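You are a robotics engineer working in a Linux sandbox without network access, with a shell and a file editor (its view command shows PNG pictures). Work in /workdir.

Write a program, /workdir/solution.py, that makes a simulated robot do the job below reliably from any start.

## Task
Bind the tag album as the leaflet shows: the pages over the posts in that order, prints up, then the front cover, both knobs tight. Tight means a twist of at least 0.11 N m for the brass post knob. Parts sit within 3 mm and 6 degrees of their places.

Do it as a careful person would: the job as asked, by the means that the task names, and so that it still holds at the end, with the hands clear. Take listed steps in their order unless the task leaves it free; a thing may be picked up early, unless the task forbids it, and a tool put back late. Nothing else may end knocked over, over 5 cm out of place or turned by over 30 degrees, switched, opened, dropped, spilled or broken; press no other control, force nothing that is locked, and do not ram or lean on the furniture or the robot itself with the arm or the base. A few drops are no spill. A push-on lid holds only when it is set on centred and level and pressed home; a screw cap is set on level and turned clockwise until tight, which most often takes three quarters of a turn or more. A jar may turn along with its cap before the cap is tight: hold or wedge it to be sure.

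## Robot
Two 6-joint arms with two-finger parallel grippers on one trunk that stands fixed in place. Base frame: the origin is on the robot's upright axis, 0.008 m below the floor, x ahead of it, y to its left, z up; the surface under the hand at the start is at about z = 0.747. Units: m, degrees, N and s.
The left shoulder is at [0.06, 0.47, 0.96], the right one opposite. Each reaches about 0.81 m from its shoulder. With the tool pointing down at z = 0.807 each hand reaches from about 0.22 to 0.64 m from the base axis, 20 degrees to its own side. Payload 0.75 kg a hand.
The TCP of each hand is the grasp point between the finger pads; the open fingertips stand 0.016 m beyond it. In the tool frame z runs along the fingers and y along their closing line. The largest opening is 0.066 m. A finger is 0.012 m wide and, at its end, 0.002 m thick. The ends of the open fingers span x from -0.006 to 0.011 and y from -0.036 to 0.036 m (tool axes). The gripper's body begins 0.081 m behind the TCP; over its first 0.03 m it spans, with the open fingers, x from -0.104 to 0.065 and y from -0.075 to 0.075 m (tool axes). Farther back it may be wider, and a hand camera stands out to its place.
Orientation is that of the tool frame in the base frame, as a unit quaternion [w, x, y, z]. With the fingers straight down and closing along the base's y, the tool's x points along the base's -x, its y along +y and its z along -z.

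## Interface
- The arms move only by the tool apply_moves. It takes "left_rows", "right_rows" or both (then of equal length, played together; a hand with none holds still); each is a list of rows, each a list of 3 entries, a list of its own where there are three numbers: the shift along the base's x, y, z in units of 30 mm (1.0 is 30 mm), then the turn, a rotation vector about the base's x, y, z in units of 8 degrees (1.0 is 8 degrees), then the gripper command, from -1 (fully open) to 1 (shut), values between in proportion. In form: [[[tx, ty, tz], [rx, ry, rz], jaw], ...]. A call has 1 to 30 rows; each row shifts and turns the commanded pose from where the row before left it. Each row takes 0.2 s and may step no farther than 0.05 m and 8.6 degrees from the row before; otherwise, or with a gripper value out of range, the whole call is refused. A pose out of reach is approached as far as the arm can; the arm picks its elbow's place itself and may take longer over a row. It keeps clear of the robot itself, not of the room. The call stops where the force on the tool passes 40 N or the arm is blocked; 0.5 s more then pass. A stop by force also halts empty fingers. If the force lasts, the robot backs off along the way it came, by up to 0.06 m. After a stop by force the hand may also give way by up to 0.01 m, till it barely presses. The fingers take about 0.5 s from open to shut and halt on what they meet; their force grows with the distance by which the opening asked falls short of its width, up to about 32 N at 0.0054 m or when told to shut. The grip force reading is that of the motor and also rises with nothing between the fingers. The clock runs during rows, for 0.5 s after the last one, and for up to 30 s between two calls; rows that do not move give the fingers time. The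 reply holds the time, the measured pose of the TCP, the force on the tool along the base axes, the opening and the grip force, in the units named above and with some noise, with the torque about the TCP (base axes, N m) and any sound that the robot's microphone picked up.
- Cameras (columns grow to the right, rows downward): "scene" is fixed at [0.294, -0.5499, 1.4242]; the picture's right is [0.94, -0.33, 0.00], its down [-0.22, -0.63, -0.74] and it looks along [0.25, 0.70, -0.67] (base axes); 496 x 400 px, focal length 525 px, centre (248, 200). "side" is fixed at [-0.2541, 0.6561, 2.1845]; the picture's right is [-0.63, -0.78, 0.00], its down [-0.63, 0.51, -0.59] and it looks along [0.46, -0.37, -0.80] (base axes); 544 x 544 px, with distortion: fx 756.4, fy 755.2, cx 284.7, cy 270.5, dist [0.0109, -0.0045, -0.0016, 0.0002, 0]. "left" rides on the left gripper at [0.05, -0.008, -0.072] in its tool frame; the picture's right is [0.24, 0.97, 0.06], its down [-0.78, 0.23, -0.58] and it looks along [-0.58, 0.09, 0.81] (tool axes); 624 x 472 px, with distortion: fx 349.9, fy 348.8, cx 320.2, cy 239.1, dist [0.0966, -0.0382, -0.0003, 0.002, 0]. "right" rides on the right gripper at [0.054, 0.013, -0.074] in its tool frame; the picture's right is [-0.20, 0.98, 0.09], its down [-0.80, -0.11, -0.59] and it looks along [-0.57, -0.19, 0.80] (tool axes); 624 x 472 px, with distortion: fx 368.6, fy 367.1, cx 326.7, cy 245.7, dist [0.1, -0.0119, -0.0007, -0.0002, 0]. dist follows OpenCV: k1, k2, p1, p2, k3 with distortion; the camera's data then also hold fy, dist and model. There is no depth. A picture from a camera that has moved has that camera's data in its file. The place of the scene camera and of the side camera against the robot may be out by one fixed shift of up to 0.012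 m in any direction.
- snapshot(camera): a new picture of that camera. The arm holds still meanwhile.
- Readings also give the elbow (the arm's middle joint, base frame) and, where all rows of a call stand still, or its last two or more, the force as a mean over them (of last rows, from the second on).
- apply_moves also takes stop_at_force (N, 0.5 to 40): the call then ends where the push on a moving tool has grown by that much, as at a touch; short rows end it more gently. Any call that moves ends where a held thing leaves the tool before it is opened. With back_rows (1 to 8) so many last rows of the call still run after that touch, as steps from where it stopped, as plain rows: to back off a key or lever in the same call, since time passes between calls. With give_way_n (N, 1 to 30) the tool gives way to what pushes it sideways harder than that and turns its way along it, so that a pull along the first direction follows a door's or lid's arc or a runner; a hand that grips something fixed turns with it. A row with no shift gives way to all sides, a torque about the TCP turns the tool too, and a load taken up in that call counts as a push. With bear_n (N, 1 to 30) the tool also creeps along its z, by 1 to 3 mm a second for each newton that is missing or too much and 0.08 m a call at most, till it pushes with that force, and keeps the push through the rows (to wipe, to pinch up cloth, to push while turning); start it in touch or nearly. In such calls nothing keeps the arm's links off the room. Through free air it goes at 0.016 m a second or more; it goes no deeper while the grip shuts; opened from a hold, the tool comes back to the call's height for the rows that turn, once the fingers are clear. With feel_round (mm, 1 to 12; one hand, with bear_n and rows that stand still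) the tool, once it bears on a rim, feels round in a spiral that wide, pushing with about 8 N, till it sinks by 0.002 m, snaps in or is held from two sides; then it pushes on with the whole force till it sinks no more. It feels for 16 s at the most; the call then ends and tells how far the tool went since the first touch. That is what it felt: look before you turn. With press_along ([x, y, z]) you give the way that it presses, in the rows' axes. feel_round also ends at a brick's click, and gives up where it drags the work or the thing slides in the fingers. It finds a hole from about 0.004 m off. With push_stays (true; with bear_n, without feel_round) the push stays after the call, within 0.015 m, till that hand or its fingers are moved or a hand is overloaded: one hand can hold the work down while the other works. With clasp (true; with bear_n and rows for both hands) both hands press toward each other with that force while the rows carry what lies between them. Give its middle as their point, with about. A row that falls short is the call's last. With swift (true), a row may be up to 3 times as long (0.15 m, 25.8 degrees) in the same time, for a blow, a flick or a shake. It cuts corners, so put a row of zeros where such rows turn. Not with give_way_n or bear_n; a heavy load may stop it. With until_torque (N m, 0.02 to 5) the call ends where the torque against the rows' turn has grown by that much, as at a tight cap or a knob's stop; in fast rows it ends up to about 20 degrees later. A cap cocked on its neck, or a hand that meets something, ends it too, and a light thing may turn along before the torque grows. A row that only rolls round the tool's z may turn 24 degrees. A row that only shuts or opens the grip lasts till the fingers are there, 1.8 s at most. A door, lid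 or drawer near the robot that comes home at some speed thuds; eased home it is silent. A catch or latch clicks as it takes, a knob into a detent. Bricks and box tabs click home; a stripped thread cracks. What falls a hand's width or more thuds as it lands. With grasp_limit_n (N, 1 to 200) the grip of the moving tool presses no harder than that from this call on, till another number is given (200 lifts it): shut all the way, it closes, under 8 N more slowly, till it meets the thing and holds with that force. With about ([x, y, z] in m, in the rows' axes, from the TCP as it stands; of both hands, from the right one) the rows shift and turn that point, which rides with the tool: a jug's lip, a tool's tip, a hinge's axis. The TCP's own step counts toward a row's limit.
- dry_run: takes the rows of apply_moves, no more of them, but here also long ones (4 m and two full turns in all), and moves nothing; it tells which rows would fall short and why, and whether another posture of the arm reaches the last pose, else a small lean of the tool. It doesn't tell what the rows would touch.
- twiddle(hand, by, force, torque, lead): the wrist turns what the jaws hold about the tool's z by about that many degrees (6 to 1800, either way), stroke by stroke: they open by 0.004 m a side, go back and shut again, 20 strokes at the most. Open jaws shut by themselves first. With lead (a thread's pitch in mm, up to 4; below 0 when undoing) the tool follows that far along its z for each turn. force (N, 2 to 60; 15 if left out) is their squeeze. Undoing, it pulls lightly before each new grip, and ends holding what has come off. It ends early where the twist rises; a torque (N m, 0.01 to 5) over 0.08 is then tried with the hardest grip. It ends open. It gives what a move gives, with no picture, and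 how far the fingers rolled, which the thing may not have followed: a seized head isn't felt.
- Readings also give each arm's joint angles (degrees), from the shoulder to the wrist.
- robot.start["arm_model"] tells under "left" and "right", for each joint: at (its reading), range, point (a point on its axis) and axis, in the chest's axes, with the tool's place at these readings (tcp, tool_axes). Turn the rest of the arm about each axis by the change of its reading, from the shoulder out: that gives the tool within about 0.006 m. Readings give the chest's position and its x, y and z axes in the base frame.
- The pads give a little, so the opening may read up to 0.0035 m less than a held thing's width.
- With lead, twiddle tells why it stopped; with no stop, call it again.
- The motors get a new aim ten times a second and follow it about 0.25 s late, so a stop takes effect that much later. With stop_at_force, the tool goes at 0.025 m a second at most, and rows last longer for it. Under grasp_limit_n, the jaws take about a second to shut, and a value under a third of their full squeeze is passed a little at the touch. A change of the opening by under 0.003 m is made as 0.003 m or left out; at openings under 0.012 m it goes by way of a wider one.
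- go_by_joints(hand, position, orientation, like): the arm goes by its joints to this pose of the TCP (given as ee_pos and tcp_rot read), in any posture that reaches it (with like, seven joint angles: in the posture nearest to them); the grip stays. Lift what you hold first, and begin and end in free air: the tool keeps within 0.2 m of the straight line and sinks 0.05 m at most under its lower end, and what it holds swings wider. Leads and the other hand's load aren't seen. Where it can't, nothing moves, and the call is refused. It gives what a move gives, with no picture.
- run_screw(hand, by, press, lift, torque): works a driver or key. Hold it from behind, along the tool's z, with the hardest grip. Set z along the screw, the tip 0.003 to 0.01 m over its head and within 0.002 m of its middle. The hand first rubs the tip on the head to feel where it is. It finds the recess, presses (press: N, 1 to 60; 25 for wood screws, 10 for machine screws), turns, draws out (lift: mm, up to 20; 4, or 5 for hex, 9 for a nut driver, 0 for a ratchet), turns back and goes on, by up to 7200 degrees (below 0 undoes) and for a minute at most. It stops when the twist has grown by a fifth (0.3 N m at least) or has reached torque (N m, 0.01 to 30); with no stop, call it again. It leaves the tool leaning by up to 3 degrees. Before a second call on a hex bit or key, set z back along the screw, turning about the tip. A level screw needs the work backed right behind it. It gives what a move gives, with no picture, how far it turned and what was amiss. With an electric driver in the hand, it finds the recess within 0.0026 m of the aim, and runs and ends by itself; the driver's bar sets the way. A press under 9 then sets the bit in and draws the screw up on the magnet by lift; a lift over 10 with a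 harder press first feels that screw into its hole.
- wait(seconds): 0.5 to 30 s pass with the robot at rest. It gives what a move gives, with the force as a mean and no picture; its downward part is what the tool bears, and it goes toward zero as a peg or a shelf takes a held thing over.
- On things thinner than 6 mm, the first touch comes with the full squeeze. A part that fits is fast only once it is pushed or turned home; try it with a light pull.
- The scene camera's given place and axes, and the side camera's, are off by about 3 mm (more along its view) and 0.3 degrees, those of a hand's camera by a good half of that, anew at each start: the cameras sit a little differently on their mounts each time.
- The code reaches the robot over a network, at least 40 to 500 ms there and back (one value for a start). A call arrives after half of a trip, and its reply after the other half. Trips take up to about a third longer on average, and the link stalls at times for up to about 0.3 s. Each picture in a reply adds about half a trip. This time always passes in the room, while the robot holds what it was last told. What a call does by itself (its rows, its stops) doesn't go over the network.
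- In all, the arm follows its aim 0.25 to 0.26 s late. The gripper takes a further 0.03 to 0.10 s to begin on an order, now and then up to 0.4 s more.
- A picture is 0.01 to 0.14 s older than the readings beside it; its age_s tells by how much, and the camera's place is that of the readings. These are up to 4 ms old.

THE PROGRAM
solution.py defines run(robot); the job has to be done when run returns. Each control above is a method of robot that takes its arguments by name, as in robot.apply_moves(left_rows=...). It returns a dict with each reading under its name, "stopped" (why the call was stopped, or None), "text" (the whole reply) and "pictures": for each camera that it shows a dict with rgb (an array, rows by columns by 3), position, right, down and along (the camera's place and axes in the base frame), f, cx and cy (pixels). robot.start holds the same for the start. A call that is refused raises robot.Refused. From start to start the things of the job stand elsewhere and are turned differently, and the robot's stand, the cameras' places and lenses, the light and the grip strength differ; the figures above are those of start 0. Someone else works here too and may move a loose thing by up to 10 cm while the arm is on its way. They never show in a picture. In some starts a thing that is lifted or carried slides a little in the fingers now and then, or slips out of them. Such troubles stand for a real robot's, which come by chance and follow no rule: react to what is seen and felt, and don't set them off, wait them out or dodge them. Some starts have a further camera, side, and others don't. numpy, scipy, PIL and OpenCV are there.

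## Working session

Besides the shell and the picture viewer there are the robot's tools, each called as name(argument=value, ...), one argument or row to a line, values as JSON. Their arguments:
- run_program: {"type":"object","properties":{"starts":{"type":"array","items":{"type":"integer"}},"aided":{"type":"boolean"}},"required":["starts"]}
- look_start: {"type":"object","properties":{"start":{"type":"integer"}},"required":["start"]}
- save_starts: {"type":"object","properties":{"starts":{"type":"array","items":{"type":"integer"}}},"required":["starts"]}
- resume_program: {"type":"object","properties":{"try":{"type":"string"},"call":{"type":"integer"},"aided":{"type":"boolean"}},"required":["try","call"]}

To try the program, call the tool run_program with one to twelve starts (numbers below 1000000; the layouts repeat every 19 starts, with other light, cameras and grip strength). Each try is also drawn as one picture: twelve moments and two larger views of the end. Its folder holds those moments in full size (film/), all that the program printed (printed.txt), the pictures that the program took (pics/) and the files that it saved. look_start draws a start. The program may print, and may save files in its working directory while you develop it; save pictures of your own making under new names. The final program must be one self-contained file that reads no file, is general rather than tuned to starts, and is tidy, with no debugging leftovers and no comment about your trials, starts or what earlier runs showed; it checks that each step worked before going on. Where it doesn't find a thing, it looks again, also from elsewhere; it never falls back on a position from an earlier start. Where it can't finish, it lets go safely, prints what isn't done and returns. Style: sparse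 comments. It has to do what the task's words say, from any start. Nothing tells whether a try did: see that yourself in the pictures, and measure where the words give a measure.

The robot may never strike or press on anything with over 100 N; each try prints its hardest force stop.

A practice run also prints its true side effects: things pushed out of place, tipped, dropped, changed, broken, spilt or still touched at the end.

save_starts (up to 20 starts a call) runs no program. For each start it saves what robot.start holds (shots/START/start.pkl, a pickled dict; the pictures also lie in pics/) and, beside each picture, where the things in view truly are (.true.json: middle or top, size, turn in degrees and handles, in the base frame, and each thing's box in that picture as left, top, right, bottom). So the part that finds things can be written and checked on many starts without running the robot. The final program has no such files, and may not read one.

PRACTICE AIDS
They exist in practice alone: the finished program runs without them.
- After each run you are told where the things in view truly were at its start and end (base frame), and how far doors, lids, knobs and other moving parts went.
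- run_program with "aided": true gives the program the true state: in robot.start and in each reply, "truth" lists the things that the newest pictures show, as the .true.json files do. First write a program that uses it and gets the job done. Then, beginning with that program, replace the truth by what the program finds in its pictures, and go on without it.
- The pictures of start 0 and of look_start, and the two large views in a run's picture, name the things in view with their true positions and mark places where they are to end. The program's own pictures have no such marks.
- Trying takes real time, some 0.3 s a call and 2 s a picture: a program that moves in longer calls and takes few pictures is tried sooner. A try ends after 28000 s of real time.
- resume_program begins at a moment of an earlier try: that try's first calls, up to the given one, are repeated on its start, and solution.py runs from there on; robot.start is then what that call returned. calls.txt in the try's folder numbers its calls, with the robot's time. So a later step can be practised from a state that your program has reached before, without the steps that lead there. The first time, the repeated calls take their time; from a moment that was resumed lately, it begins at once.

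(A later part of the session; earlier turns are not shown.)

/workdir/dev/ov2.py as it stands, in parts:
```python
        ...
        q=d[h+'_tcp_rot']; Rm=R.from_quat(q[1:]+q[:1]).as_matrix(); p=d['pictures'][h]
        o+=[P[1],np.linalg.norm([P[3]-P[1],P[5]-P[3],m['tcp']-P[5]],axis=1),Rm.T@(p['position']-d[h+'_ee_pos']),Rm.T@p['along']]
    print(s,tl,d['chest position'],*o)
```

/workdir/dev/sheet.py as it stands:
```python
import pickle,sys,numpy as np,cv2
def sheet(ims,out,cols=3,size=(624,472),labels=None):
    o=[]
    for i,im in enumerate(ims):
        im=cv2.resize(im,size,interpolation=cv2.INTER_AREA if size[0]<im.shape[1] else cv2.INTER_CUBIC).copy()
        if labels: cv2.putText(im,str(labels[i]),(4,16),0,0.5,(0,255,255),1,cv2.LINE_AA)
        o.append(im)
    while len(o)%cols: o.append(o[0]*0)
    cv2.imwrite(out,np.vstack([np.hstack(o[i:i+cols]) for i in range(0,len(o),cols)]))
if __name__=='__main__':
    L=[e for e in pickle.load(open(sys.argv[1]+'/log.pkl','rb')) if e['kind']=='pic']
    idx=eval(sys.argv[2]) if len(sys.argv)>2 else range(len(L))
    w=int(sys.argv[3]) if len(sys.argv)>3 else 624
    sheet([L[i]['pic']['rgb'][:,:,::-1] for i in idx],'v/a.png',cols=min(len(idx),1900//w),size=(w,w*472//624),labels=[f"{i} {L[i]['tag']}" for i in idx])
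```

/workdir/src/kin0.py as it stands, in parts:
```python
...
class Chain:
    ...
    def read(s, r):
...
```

View /workdir/v/a.png

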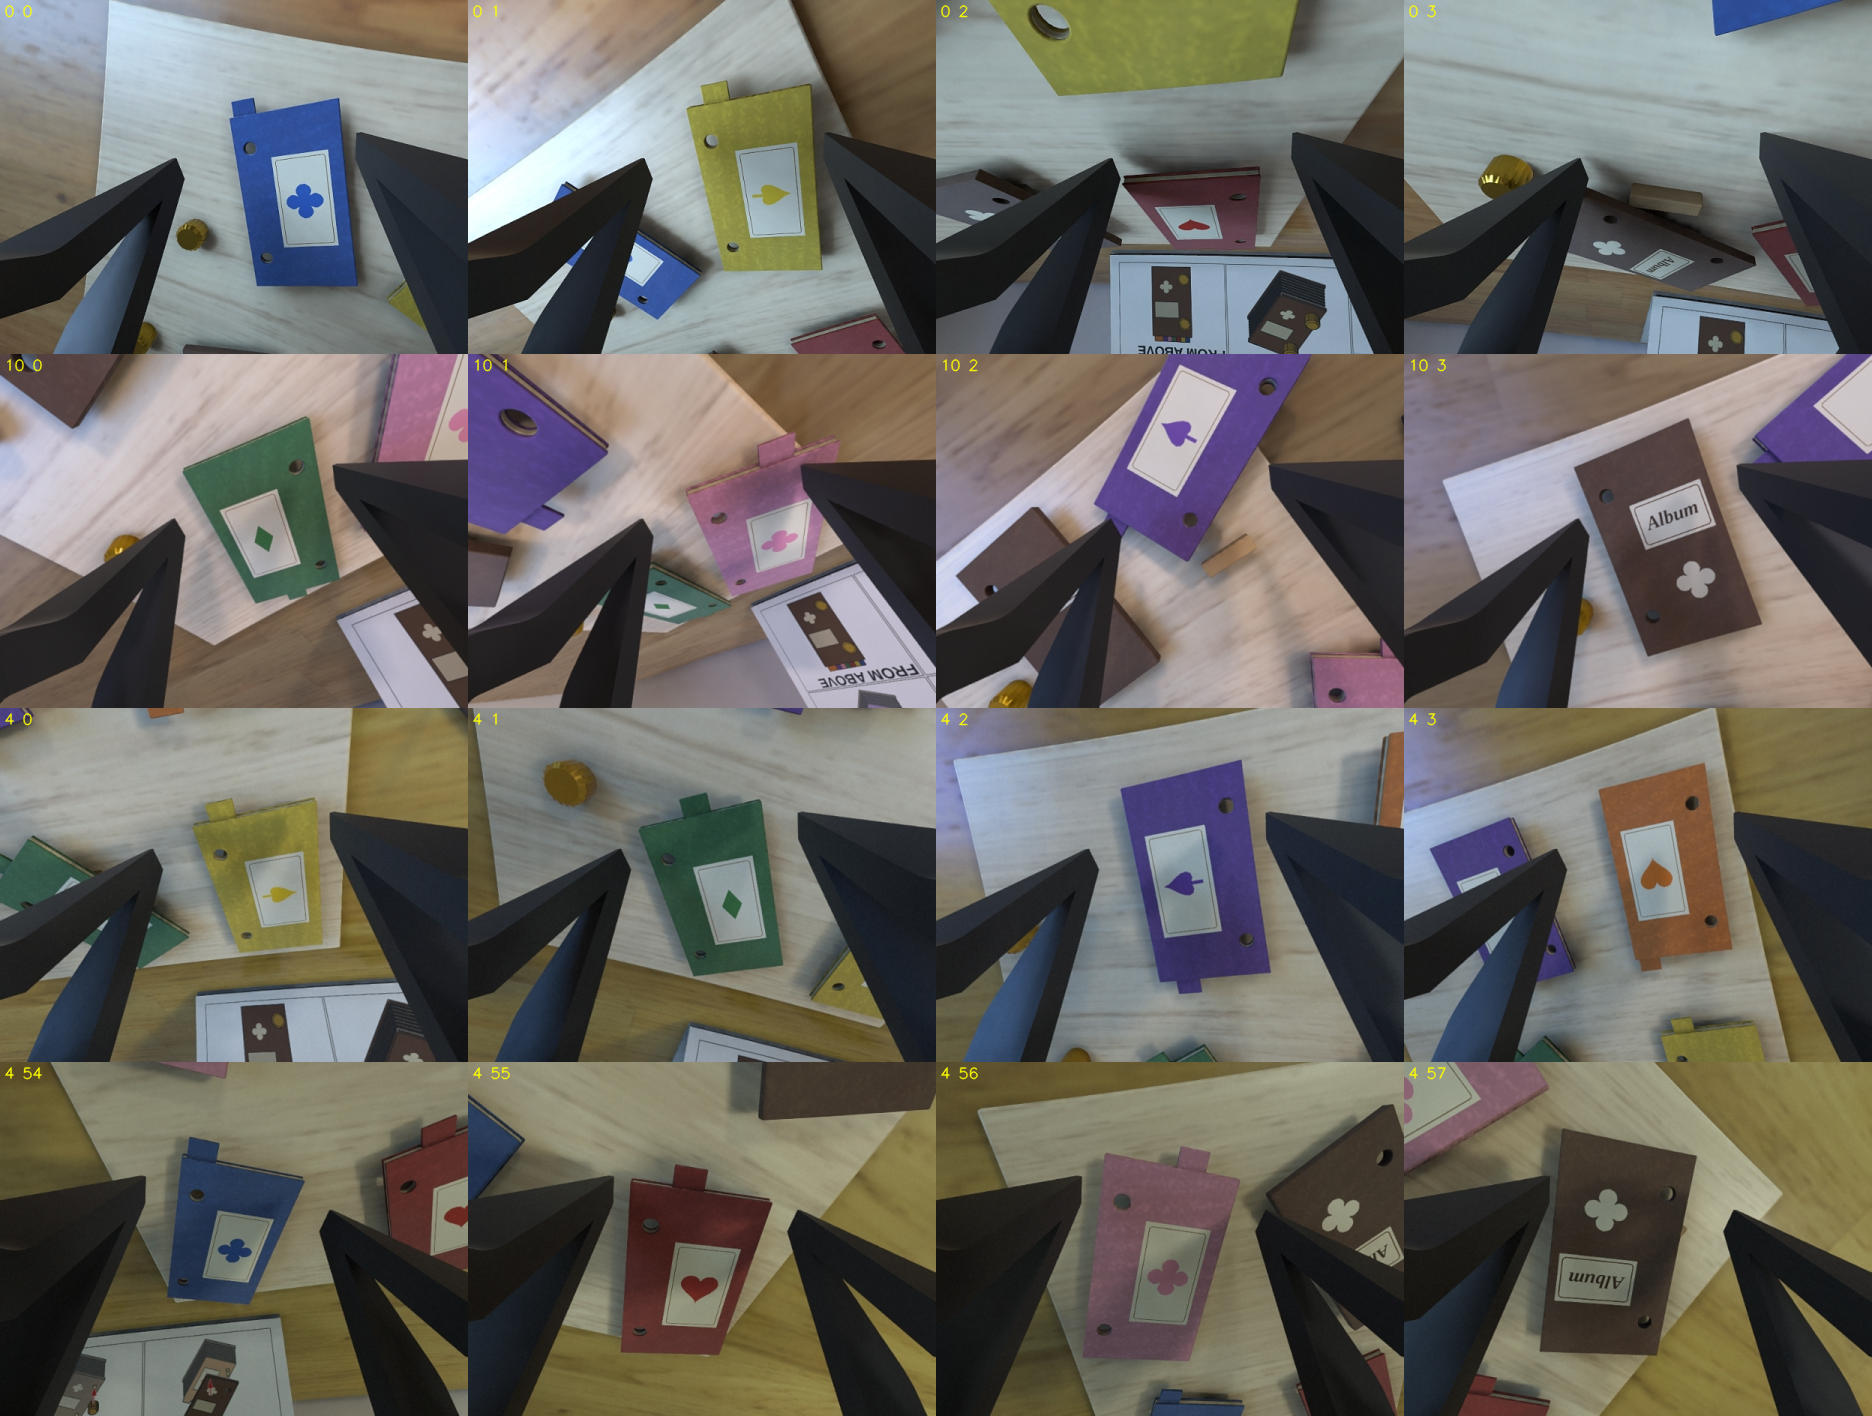

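```bash
cd /workdir; cat > dev/t1.py <<'E'
import pickle,numpy as np,cv2,sys
from scipy.ndimage import map_coordinates,gaussian_filter1d
np.set_printoptions(precision=2,suppress=True,linewidth=220)
P={s:[e['pic'] for e in pickle.load(open(f'runs/004_start{s}/log.pkl','rb')) if e['kind']=='pic'] for s in (0,10,4)}
k=624/468
def cell(pts,c,r): return (np.array(pts,float)-[468*c,354*r])*k
# corners (-x,+y),(+x,+y),(+x,-y),(-x,-y)
cases=[(0,0,cell([(230,118),(339,99),(357,286),(257,286)],0,0),54,96),(10,3,cell([(1574,467),(1690,419),(1761,624),(1647,657)],3,1),56,98),(4,2,cell([(1270,972),(1159,982),(1121,788),(1242,761)],2,2),54,96),(4,56,cell([(1105,1154),(1240,1180),(1188,1360),(1083,1357)],2,3),54,96)]
o=[]
for s,i,uv,W,Ln in cases:
    p=P[s][i]; K=np.array([[p['f'],0,p['cx']-.5],[0,p['fy'],p['cy']-.5],[0,0,1]]); im=p['rgb'].astype(np.float32)
    X=np.array([(-1,1),(1,1),(1,-1),(-1,-1)])*[W/2,Ln/2]
    H=cv2.getPerspectiveTransform(X.astype(np.float32),cv2.undistortPoints(uv[:,None],K,p['dist'])[:,0].astype(np.float32))
    def samp(Q):
        n=np.concatenate([Q,np.ones(Q.shape[:-1]+(1,))],-1)@H.T
        u=cv2.projectPoints(n.reshape(-1,3),np.zeros(3),np.zeros(3),K,p['dist'])[0].reshape(Q.shape).astype(np.float32)
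        return cv2.remap(im,u[...,0],u[...,1],cv2.INTER_CUBIC)
    def edge(Q,n,r):
        t=np.linspace(-r,r,81); pr=samp(Q[:,None]+t[None,:,None]*np.broadcast_to(n,Q.shape)[:,None])
        g=np.linalg.norm(gaussian_filter1d(pr,4,axis=1,order=1),axis=2)
        return Q+t[g.argmax(1)][:,None]*n
    for it in range(3):
        ls=[]
        for a,b in zip(X,np.roll(X,-1,0)):
            d=(b-a)/np.linalg.norm(b-a); Q=edge(a+np.linspace(.05,.95,40)[:,None]*(b-a),np.array([d[1],-d[0]]),1.2)
            vx,vy,x,y=cv2.fitLine(Q.astype(np.float32),cv2.DIST_L1,0,.001,.001).ravel(); ls.append(np.cross([x,y,1],[x+vx,y+vy,1]))
        C=np.array([np.cross(ls[j-1],ls[j]) for j in range(4)]); C=C[:,:2]/C[:,2:]
        H=H@cv2.getPerspectiveTransform(X.astype(np.float32),C.astype(np.float32))
    print(s,i,'aspect',np.linalg.norm(H[:,0])/np.linalg.norm(H[:,1]),'skew',H[:,0]@H[:,1]/np.linalg.norm(H[:,0])**2)
    g=np.stack(np.meshgrid(np.arange(-30,30,1/8),np.arange(60,-52,-1/8)),-1)
    r=samp(g).clip(0,255).astype(np.uint8)[:,:,::-1].copy()
    for x in range(-30,30,10): 
        for y in range(-50,60,10): cv2.circle(r,((x+30)*8,(60-y)*8),2,(0,255,255),-1)
    o.append(r)
cv2.imwrite('v/a.png',np.hstack(o))
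E
python3 dev/t1.py
```

```text
0 0 aspect 0.9899896785952232 skew -0.0010009916052688304
10 3 aspect 0.998855646944853 skew -0.00017111787736272984
4 2 aspect 0.9984321231235925 skew -0.0007679129384911609
4 56 aspect 0.9940153487015978 skew 0.0012356111449481277
```

View /workdir/v/a.png

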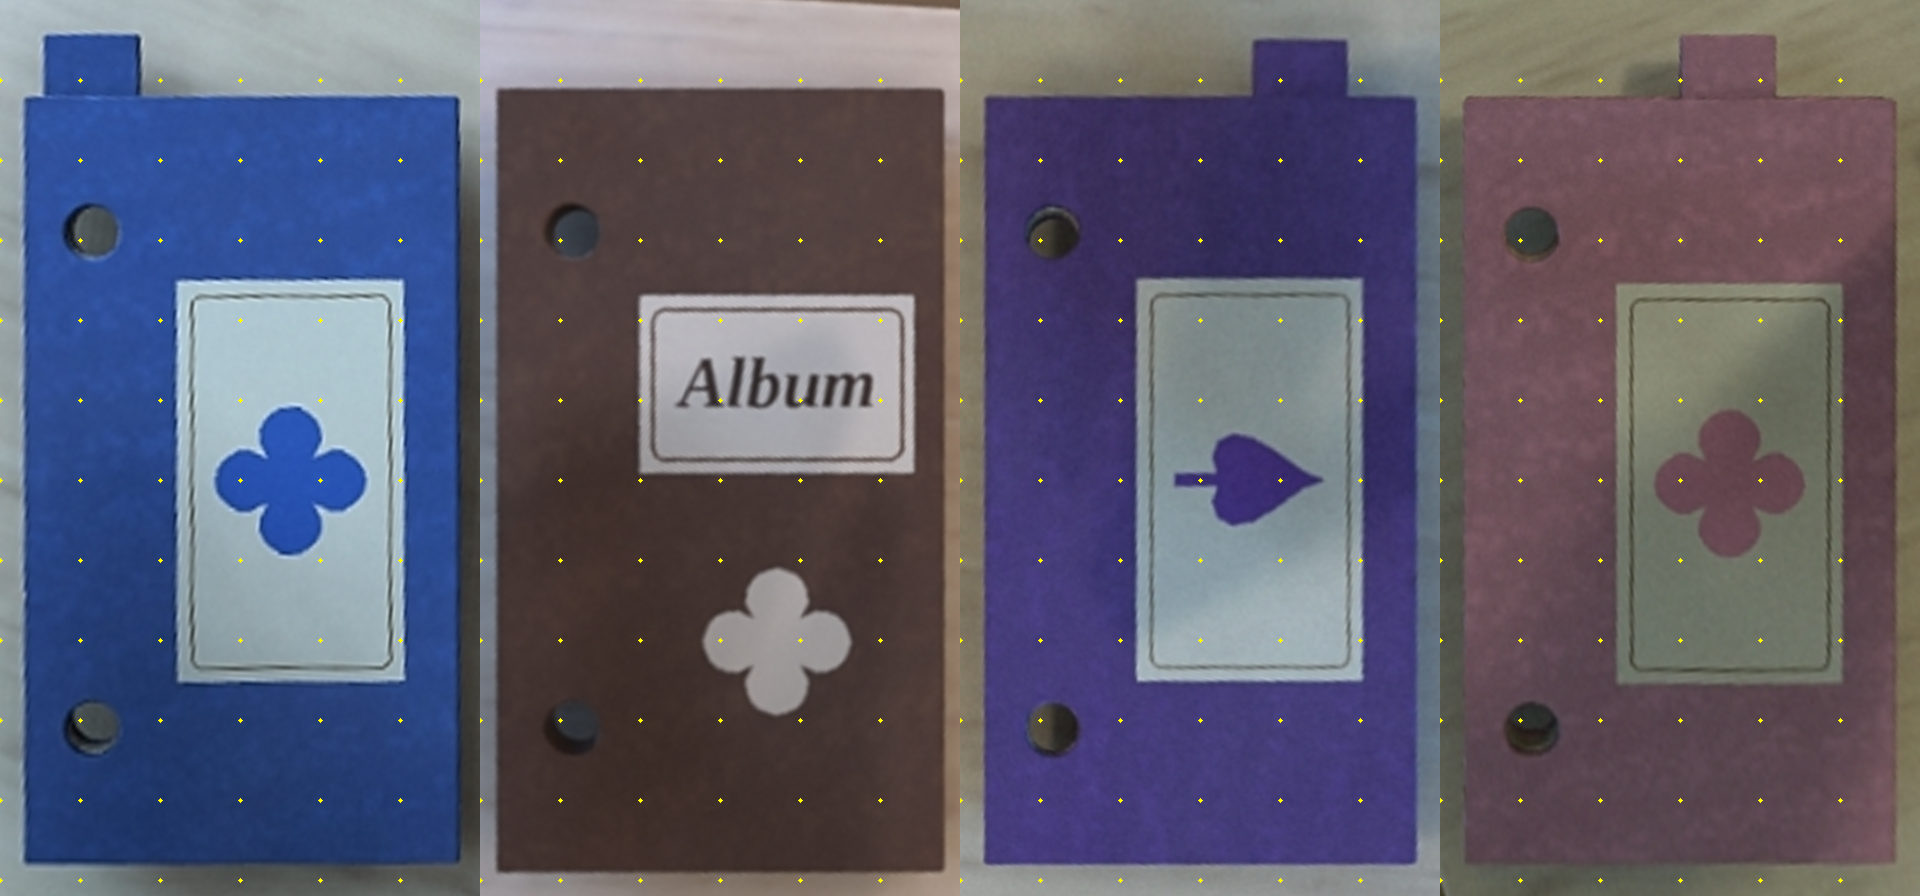

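```bash
cd /workdir; cat > src/a_base.py <<'E'
"""Binds the tag album: pages in the leaflet's order, the front cover, then both knobs."""
import itertools

import cv2
import numpy as np
from scipy.ndimage import gaussian_filter1d
from scipy.optimize import least_squares, linear_sum_assignment
from scipy.spatial.transform import Rotation

MM = 1e-3
DEG = np.pi / 180
X, Y, Z = np.eye(3)
DOWN = np.diag([-1.0, 1.0, -1.0])


class Trouble(Exception):
    """A step did not work out."""


# ---------------------------------------------------------------- geometry

def rot(v):
    return cv2.Rodrigues(np.asarray(v, float))[0]


def rotvec(R):
    return Rotation.from_matrix(R).as_rotvec()


def pose(R=np.eye(3), p=(0, 0, 0)):
    T = np.eye(4)
    T[:3, :3], T[:3, 3] = R, p
    return T


def shift(x=0.0, y=0.0, z=0.0):
    return pose(p=(x, y, z))


def inv(T):
    return pose(T[:3, :3].T, -T[:3, :3].T @ T[:3, 3])


def apply(T, P):
    return np.asarray(P) @ T[:3, :3].T + T[:3, 3]


def twist(d):
    return pose(rot(d[3:]), d[:3])


def untwist(T):
    return np.r_[T[:3, 3], rotvec(T[:3, :3])]


def norm(v):
    return np.linalg.norm(v, axis=-1)


def unit(v):
    return v / (norm(v)[..., None] + 1e-12)


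def wrap(a):
    return (a + np.pi) % (2 * np.pi) - np.pi


def yaw_of(T):
    return np.arctan2(T[1, 0] - T[0, 1], T[0, 0] + T[1, 1])


def tilt_of(T):
    return np.arccos(np.clip(T[2, 2], -1, 1))


def flat(p, yaw):
    return pose(rot(Z * yaw), p)


def ring(n):
    a = np.arange(n) * 2 * np.pi / n
    return np.c_[np.cos(a), np.sin(a), np.zeros(n)]

E
cat > src/b_vision.py <<'E'

# ---------------------------------------------------------------- the parts' proportions
# Lengths are nominal; the common scale of the parts is measured at each start.
# A part's frame lies in the middle of its top face, with the holes toward -x.

PAGES = ('blue', 'yellow', 'red', 'green', 'pink', 'purple', 'orange')
HOLES = np.array([[-18.5, 31, 0], [-18.5, -31, 0]]) * MM
HOLE_R, POST_R, POST_H = 3.3 * MM, 2.5 * MM, 44 * MM
RIM, PRINT, BORE = range(3)


def outline(x0, x1, y0, y1, step):
    """Points round a rectangle, and their outward normals."""
    corners = np.array([[x0, y0, 0], [x1, y0, 0], [x1, y1, 0], [x0, y1, 0]])
    P, N = [], []
    for a, b in zip(corners, np.roll(corners, -1, 0)):
        n = int(norm(b - a) / step)
        P.append(a + (b - a) * ((np.arange(n) + 1) / (n + 1))[:, None])
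        N.append(np.tile(np.cross(unit(b - a), Z), (n, 1)))
    return corners, np.vstack(P), np.vstack(N)


class Shape:
    """Edges of a flat part; every normal points away from the part's own colour."""

    def __init__(self, width, length, thick, label=None, clover=None):
        self.half = np.array([width, length]) * MM / 2
        self.thick = thick * MM
        self.layered = label is not None and clover is None
        w, l = self.half
        self.corners, P, N = outline(-w, w, -l, l, 2.5 * MM)
        edges = [(P, N, RIM)]
        face = np.array(list(itertools.product(np.linspace(-w + 4 * MM, w - 3 * MM, 8),
                                               np.linspace(-l + 4 * MM, l - 4 * MM, 14), [0])))
        plain = norm(face[:, None] - HOLES).min(1) > 6 * MM
        self.label = None
        if label is not None:
            box = np.array(label) * MM
            self.label, P, N = outline(*box, 2 * MM)
            edges.append((P, -N, PRINT))
            self.white = (P - N * 3.5 * MM)[::2]
            plain &= ~np.all((face[:, :2] > box[::2] - 2 * MM) & (face[:, :2] < box[1::2] + 2 * MM), 1)
            edges += [(h + ring(12) * HOLE_R, -ring(12), BORE) for h in HOLES]
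        if clover is not None:
            middle = np.r_[clover, 0] * MM
            plain &= norm(face - middle) > 11 * MM
            for d in ring(4):
                arc = ring(12)[ring(12) @ d > 0.3]
                edges.append((middle + d * 5.3 * MM + arc * 3.95 * MM, -arc, PRINT))
        self.face = face[plain]
        self.P = np.vstack([e[0] for e in edges])
        self.N = np.vstack([e[1] for e in edges])
        self.kind = np.concatenate([np.full(len(e[0]), e[2]) for e in edges])


PAGE = Shape(54, 96, 4, label=(-8, 20.3, -25.1, 25.1))
FRONT = Shape(56, 98, 5, label=(-10, 24.3, 0.9, 23.1), clover=(7.1, -20))
BACK = Shape(56, 98, 5)


# ---------------------------------------------------------------- pictures

class View:
    def __init__(self, pic):
        self.rgb = np.ascontiguousarray(pic['rgb'])
        self.img = cv2.GaussianBlur(self.rgb.astype(np.float32), (0, 0), 0.6)
        self.size = np.array(self.rgb.shape[1::-1])
        self.f = np.array([pic['f'], pic.get('fy', pic['f'])])
        self.c = np.array([pic['cx'], pic['cy']]) - 0.5
        self.dist = np.array(pic.get('dist', np.zeros(5)), float)
        self.K = np.array([[self.f[0], 0, self.c[0]], [0, self.f[1], self.c[1]], [0, 0, 1]])
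        axes = Rotation.from_matrix(np.c_[pic['right'], pic['down'], pic['along']]).as_matrix()
        self.T = pose(axes, pic['position'])
        self.hidden = np.zeros(self.rgb.shape[:2], np.uint8)

    def pix(self, P):
        """Pixels of points that are given in the camera's frame."""
        n = np.clip(P[..., :2] / np.maximum(P[..., 2:], 1e-4), -20, 20)
        x, y = n[..., 0], n[..., 1]
        r = np.minimum(x * x + y * y, 1.6)
        k1, k2, p1, p2, k3 = self.dist
        bend = np.stack([2 * p1 * x * y + p2 * (r + 2 * x * x), p1 * (r + 2 * y * y) + 2 * p2 * x * y], -1)
        return (n * (1 + r * (k1 + r * (k2 + r * k3)))[..., None] + bend) * self.f + self.c

    def rays(self, uv):
        n = cv2.undistortPoints(np.asarray(uv, float).reshape(-1, 1, 2), self.K, self.dist)[:, 0]
        return np.c_[n, np.ones(len(n))]

    def sample(self, uv, img=None):
        img = self.img if img is None else img
        grid = uv.reshape(uv.shape[0], -1, 2).astype(np.float32)
        got = cv2.remap(img, grid, None, cv2.INTER_LINEAR, borderMode=cv2.BORDER_REPLICATE)
        return got.reshape(uv.shape[:-1] + img.shape[2:])

    def shows(self, uv, hidden=None):
        inside = np.all((uv > 3) & (uv < self.size - 4), -1)
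        ij = np.clip(np.rint(uv), 0, self.size - 1).astype(int)
        return inside & ((self.hidden if hidden is None else hidden)[ij[..., 1], ij[..., 0]] == 0)

    def blot(self, mask, P, margin):
        hull = cv2.convexHull(np.rint(self.pix(P)).astype(np.int32))
        cv2.fillConvexPoly(mask, hull, 1)
        cv2.polylines(mask, [hull], True, 1, 2 * int(margin) + 1)


def tint(rgb):
    """Two colour ratios that shade leaves alone, and the log brightness."""
    L = np.log(np.asarray(rgb, np.float32) + 8)
    return np.stack([L[..., 0] - L[..., 1], (L[..., 0] + L[..., 1]) / 2 - L[..., 2], L.mean(-1)], -1)


def likeness(rgb, colour):
    a, b = tint(rgb), tint(colour)
    spread = 0.08 + 0.15 * norm(b[..., :2])
    d = (norm(a[..., :2] - b[..., :2]) / spread) ** 2 + ((a[..., 2] - b[..., 2]) / 0.3) ** 2
    return 1 / (1 + d * d / 4)


def peak(values, at):
    """Sub-sample places of the row maxima next to the given indices."""
    rows = np.arange(len(values))
    at = np.clip(at, 1, values.shape[1] - 2)
    for _ in range(2):
        step = np.argmax([values[rows, at], values[rows, at - 1], values[rows, at + 1]], 0)
        at = np.clip(at + np.array([0, -1, 1])[step], 1, values.shape[1] - 2)
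    a, b, c = values[rows, at - 1], values[rows, at], values[rows, at + 1]
    return at + np.clip((a - c) / np.minimum(2 * (a - 2 * b + c), -1e-9), -0.5, 0.5)


def seek_edges(view, uv, normal, reach, colour):
    """How far along each normal the colour ends, and how clearly."""
    step = max(0.5, reach / 12)
    t = np.arange(-int(reach / step) - 5, int(reach / step) + 6) * step
    line = uv[:, None] + t[:, None] * normal[:, None]
    side = normal[:, None, ::-1] * [1.3, -1.3]
    profile = (view.sample(line - side) + view.sample(line) + view.sample(line + side)) / 3
    slope = norm(gaussian_filter1d(profile, 1.2, axis=1, order=1)) / (np.mean(colour) + 20)
    like = likeness(profile, colour)
    inner, outer = np.roll(like, 4, 1), np.roll(like, -4, 1)
    score = slope / (slope + 0.06) * (0.03 + inner) * (1.25 - outer) * view.shows(line)
    score[:, :5] = score[:, -5:] = 0
    at = np.argmax(score / (1 + (t / reach) ** 2), 1)
    return t[0] + peak(slope, at) * step, score[np.arange(len(at)), at]


def edge_rows(view, T, P, N, along):
    """Pixels, picture normals and pose derivatives of edge points."""
    C = apply(T, P)
    uv = view.pix(C)
    D = np.stack([(view.pix(C + T[:3, k] * 1e-5) - uv) / 1e-5 for k in range(3)], -1)
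    normal = unit(np.einsum('nij,nj->ni', D, along))[:, ::-1] * [1, -1]
    G = np.einsum('ni,nij->nj', normal, D)
    sign = np.sign(np.sum(G * N, 1))[:, None]
    return uv, normal * sign, np.c_[G, np.cross(P, G)] * sign


def post_points(length, base=0.0):
    return [np.vstack([h + ring(8) * POST_R + Z * z for z in (base, length)]) for h in HOLES]


class Fit:
    """A flat part's pose in a camera's frame, fitted to its edges."""

    def __init__(self, view, shape, T, reaches=(14, 8, 5, 3, 2.5), posts=0.0, loose=(20 * MM, 15 * DEG)):
        self.shape, self.T, self.good, self.share, self.count = shape, T, False, 0.0, 0
        prior = np.diag(1 / np.repeat(loose, 3) ** 2)
        for reach in reaches:
            eye = inv(self.T)[:3, 3]
            hidden = view.hidden
            if posts:
                hidden = hidden.copy()
                for P in post_points(posts):
                    view.blot(hidden, apply(self.T, P), 3)
            face = view.pix(apply(self.T, shape.face))
            face = face[view.shows(face, hidden)]
            if eye[2] < 8 * MM or len(face) < 6:
                return
            self.colour = np.median(view.sample(face), 0)
            P, N = shape.P.copy(), shape.N
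            walled = (shape.kind != PRINT) & (np.sum((eye - P) * N, 1) > 0)
            trust = np.where(walled & (shape.layered | (shape.kind == BORE)), 0.3, 1.0)
            if not shape.layered:
                P[walled & (shape.kind == RIM), 2] = -shape.thick
            uv, normal, J = edge_rows(view, self.T, P, N, np.cross(Z, N))
            seen = view.shows(uv, hidden)
            if reach > 6:
                seen &= shape.kind != BORE
            if seen.sum() < 25:
                return
            J, kind = J[seen], shape.kind[seen]
            gap, clear = seek_edges(view, uv[seen], normal[seen], reach, self.colour)
            weight = trust[seen] * np.minimum(clear / 0.25, 1)
            back, d = untwist(inv(self.T) @ T), np.zeros(6)
            for width in (1, 0.6, 0.35, 0.25):
                w = weight / (1 + ((gap - J @ d) / (reach * width)) ** 2) ** 2 * (2.5 / reach) ** 2
                self.info = J.T @ (J * w[:, None])
                d = np.linalg.solve(self.info + prior, J.T @ (w * gap) + prior @ back)
            self.T = self.T @ twist(d)
        hit = (np.abs(gap - J @ d) < 1.2) & (clear > 0.08)
        self.count, self.share, self.shown = int(hit.sum()), hit.mean(), seen.mean()
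        shares = [hit[kind == k].mean() for k in (RIM, PRINT) if np.sum(kind == k) > 12]
        self.good = self.count >= 40 and self.share > 0.6 and min(shares, default=0) > 0.45
        self.white = None
        if shape.label is not None:
            white = view.pix(apply(self.T, shape.white))
            white = white[view.shows(white, hidden)]
            if len(white) > 5:
                self.white = np.median(view.sample(white), 0)


def quads(channel, least):
    """Four-cornered bright patches of a one-channel picture, at many thresholds."""
    found = []
    low, high = np.percentile(channel, [3, 99.9])
    for level in np.linspace(low, high, 26)[1:-1]:
        contours, tree = cv2.findContours((channel > level).astype(np.uint8), cv2.RETR_CCOMP, cv2.CHAIN_APPROX_SIMPLE)
        for contour, links in zip(contours, tree[0] if contours else ()):
            if links[3] >= 0 or len(contour) < 4:
                continue
            area = cv2.contourArea(contour)
            if not least < area < channel.size / 4:
                continue
            hull = cv2.convexHull(contour)
            if len(hull) < 4 or area < 0.75 * cv2.contourArea(hull):
                continue
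            quad = cv2.approxPolyN(hull.astype(np.float32), 4).reshape(-1, 2)
            if len(quad) == 4 and cv2.contourArea(hull) > 0.88 * cv2.contourArea(quad):
                if cv2.contourArea(quad, True) > 0:
                    quad = quad[::-1]
                if all(norm(quad[:, None] - other).min(1).max() > 2 + 0.04 * area ** 0.5 for other in found):
                    found.append(quad.astype(float))
    return found


def quad_poses(view, quad, corners):
    rays = view.rays(quad)[:, :2]
    for k in range(4):
        n, turns, places, errors = cv2.solvePnPGeneric(corners, np.roll(rays, k, 0), np.eye(3), None,
                                                       flags=cv2.SOLVEPNP_IPPE)
        for turn, place, error in zip(turns, places, np.ravel(errors)):
            if error * view.f[0] < 1.5 + 0.01 * norm(quad[0] - quad[2]):
                yield pose(rot(turn.ravel()), place.ravel())


def find_prints(view, most_tilt=35 * DEG):
    """Every page or front cover whose label is in full view."""
    fits = []
    for quad in quads(np.sqrt(view.img.min(2)), 150):
        if not view.shows(quad.mean(0)):
            continue
        for shape in (PAGE, FRONT):
            for T in quad_poses(view, quad, shape.label):
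                if tilt_of(view.T @ T) > most_tilt or T[2, 3] > 0.6:
                    continue
                face = view.pix(apply(T, shape.face))
                face = face[view.shows(face)]
                if len(face) < 15:
                    continue
                colours = view.sample(face)
                colour = np.median(colours, 0)
                white = np.median(view.sample(view.pix(apply(T, shape.white))), 0)
                if likeness(colours, colour).mean() > 0.55 and np.min(colour / (white + 1)) < 0.88:
                    fits.append(Fit(view, shape, T, (7, 5, 3, 2.5)))
    kept = []
    for fit in sorted((f for f in fits if f.good and f.white is not None), key=lambda f: -f.share):
        if all(norm(unit(fit.T[:3, 3]) - unit(k.T[:3, 3])) * k.T[2, 3] > 20 * MM for k in kept):
            kept.append(fit)
    return kept

E
cat > dev/lib.py <<'E'
import pickle,sys,time,json,glob
sys.path.insert(0,'/workdir/dev')
from sheet import sheet
for _f in sorted(glob.glob('/workdir/src/[a-z]_*.py')): exec(compile(open(_f).read(),_f,'exec'))
np.set_printoptions(precision=2,suppress=True,linewidth=220)
def draw(im,view,T,P,col=(0,255,255),k=1):
    for u in (view.pix(apply(T,P))+.5)*k-.5:
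        if np.abs(u).max()<5000: cv2.circle(im,tuple(np.rint(u*16).astype(int)),12,col,-1,cv2.LINE_AA,4)
def truth(s):
    T={}
    for f in glob.glob(f'/workdir/shots/{s}/pics/*.true.json'):
        for t in json.load(open(f))['things']: T[(t['name'],tuple(t['centre']))]=t
    return list(T.values())
E
cat > dev/t3.py <<'E'
exec(open('dev/lib.py').read())
ims=[];out={}
for s in (4,0,10):
  L=[e for e in pickle.load(open(f'runs/004_start{s}/log.pkl','rb')) if e['kind']=='pic']
  t0=time.time(); n=0; res=[]
  for i,e in enumerate(L):
    v=View(e['pic']); fits=find_prints(v); n+=len(fits)
    res.append(dict(side=e['side'],tag=e['tag'],q=e['q'],qc=e['qc'],T=v.T,truth=e['truth'],fits=[dict(T=f.T,info=f.info,front=f.shape is FRONT,colour=f.colour,white=f.white,share=f.share) for f in fits]))
    if i%12==0 and len(ims)<12:
        im=v.rgb[:,:,::-1].copy()
        for f in fits: draw(im,v,f.T,f.shape.P); cv2.putText(im,f'{f.share:.2f}',tuple(v.pix(f.T[:3,3]).astype(int)),0,.5,(0,0,0),2)
        ims.append(im)
  print(s,len(L),n,(time.time()-t0)/len(L)); out[s]=res
pickle.dump(out,open('dev/fits004.pkl','wb'))
sheet(ims[:9],'v/a.png')
E
python3 dev/t3.py
```

```text
4 103 265 0.27878171726337914
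0 49 128 0.22731947412296216
10 49 131 0.3259979218852763
```

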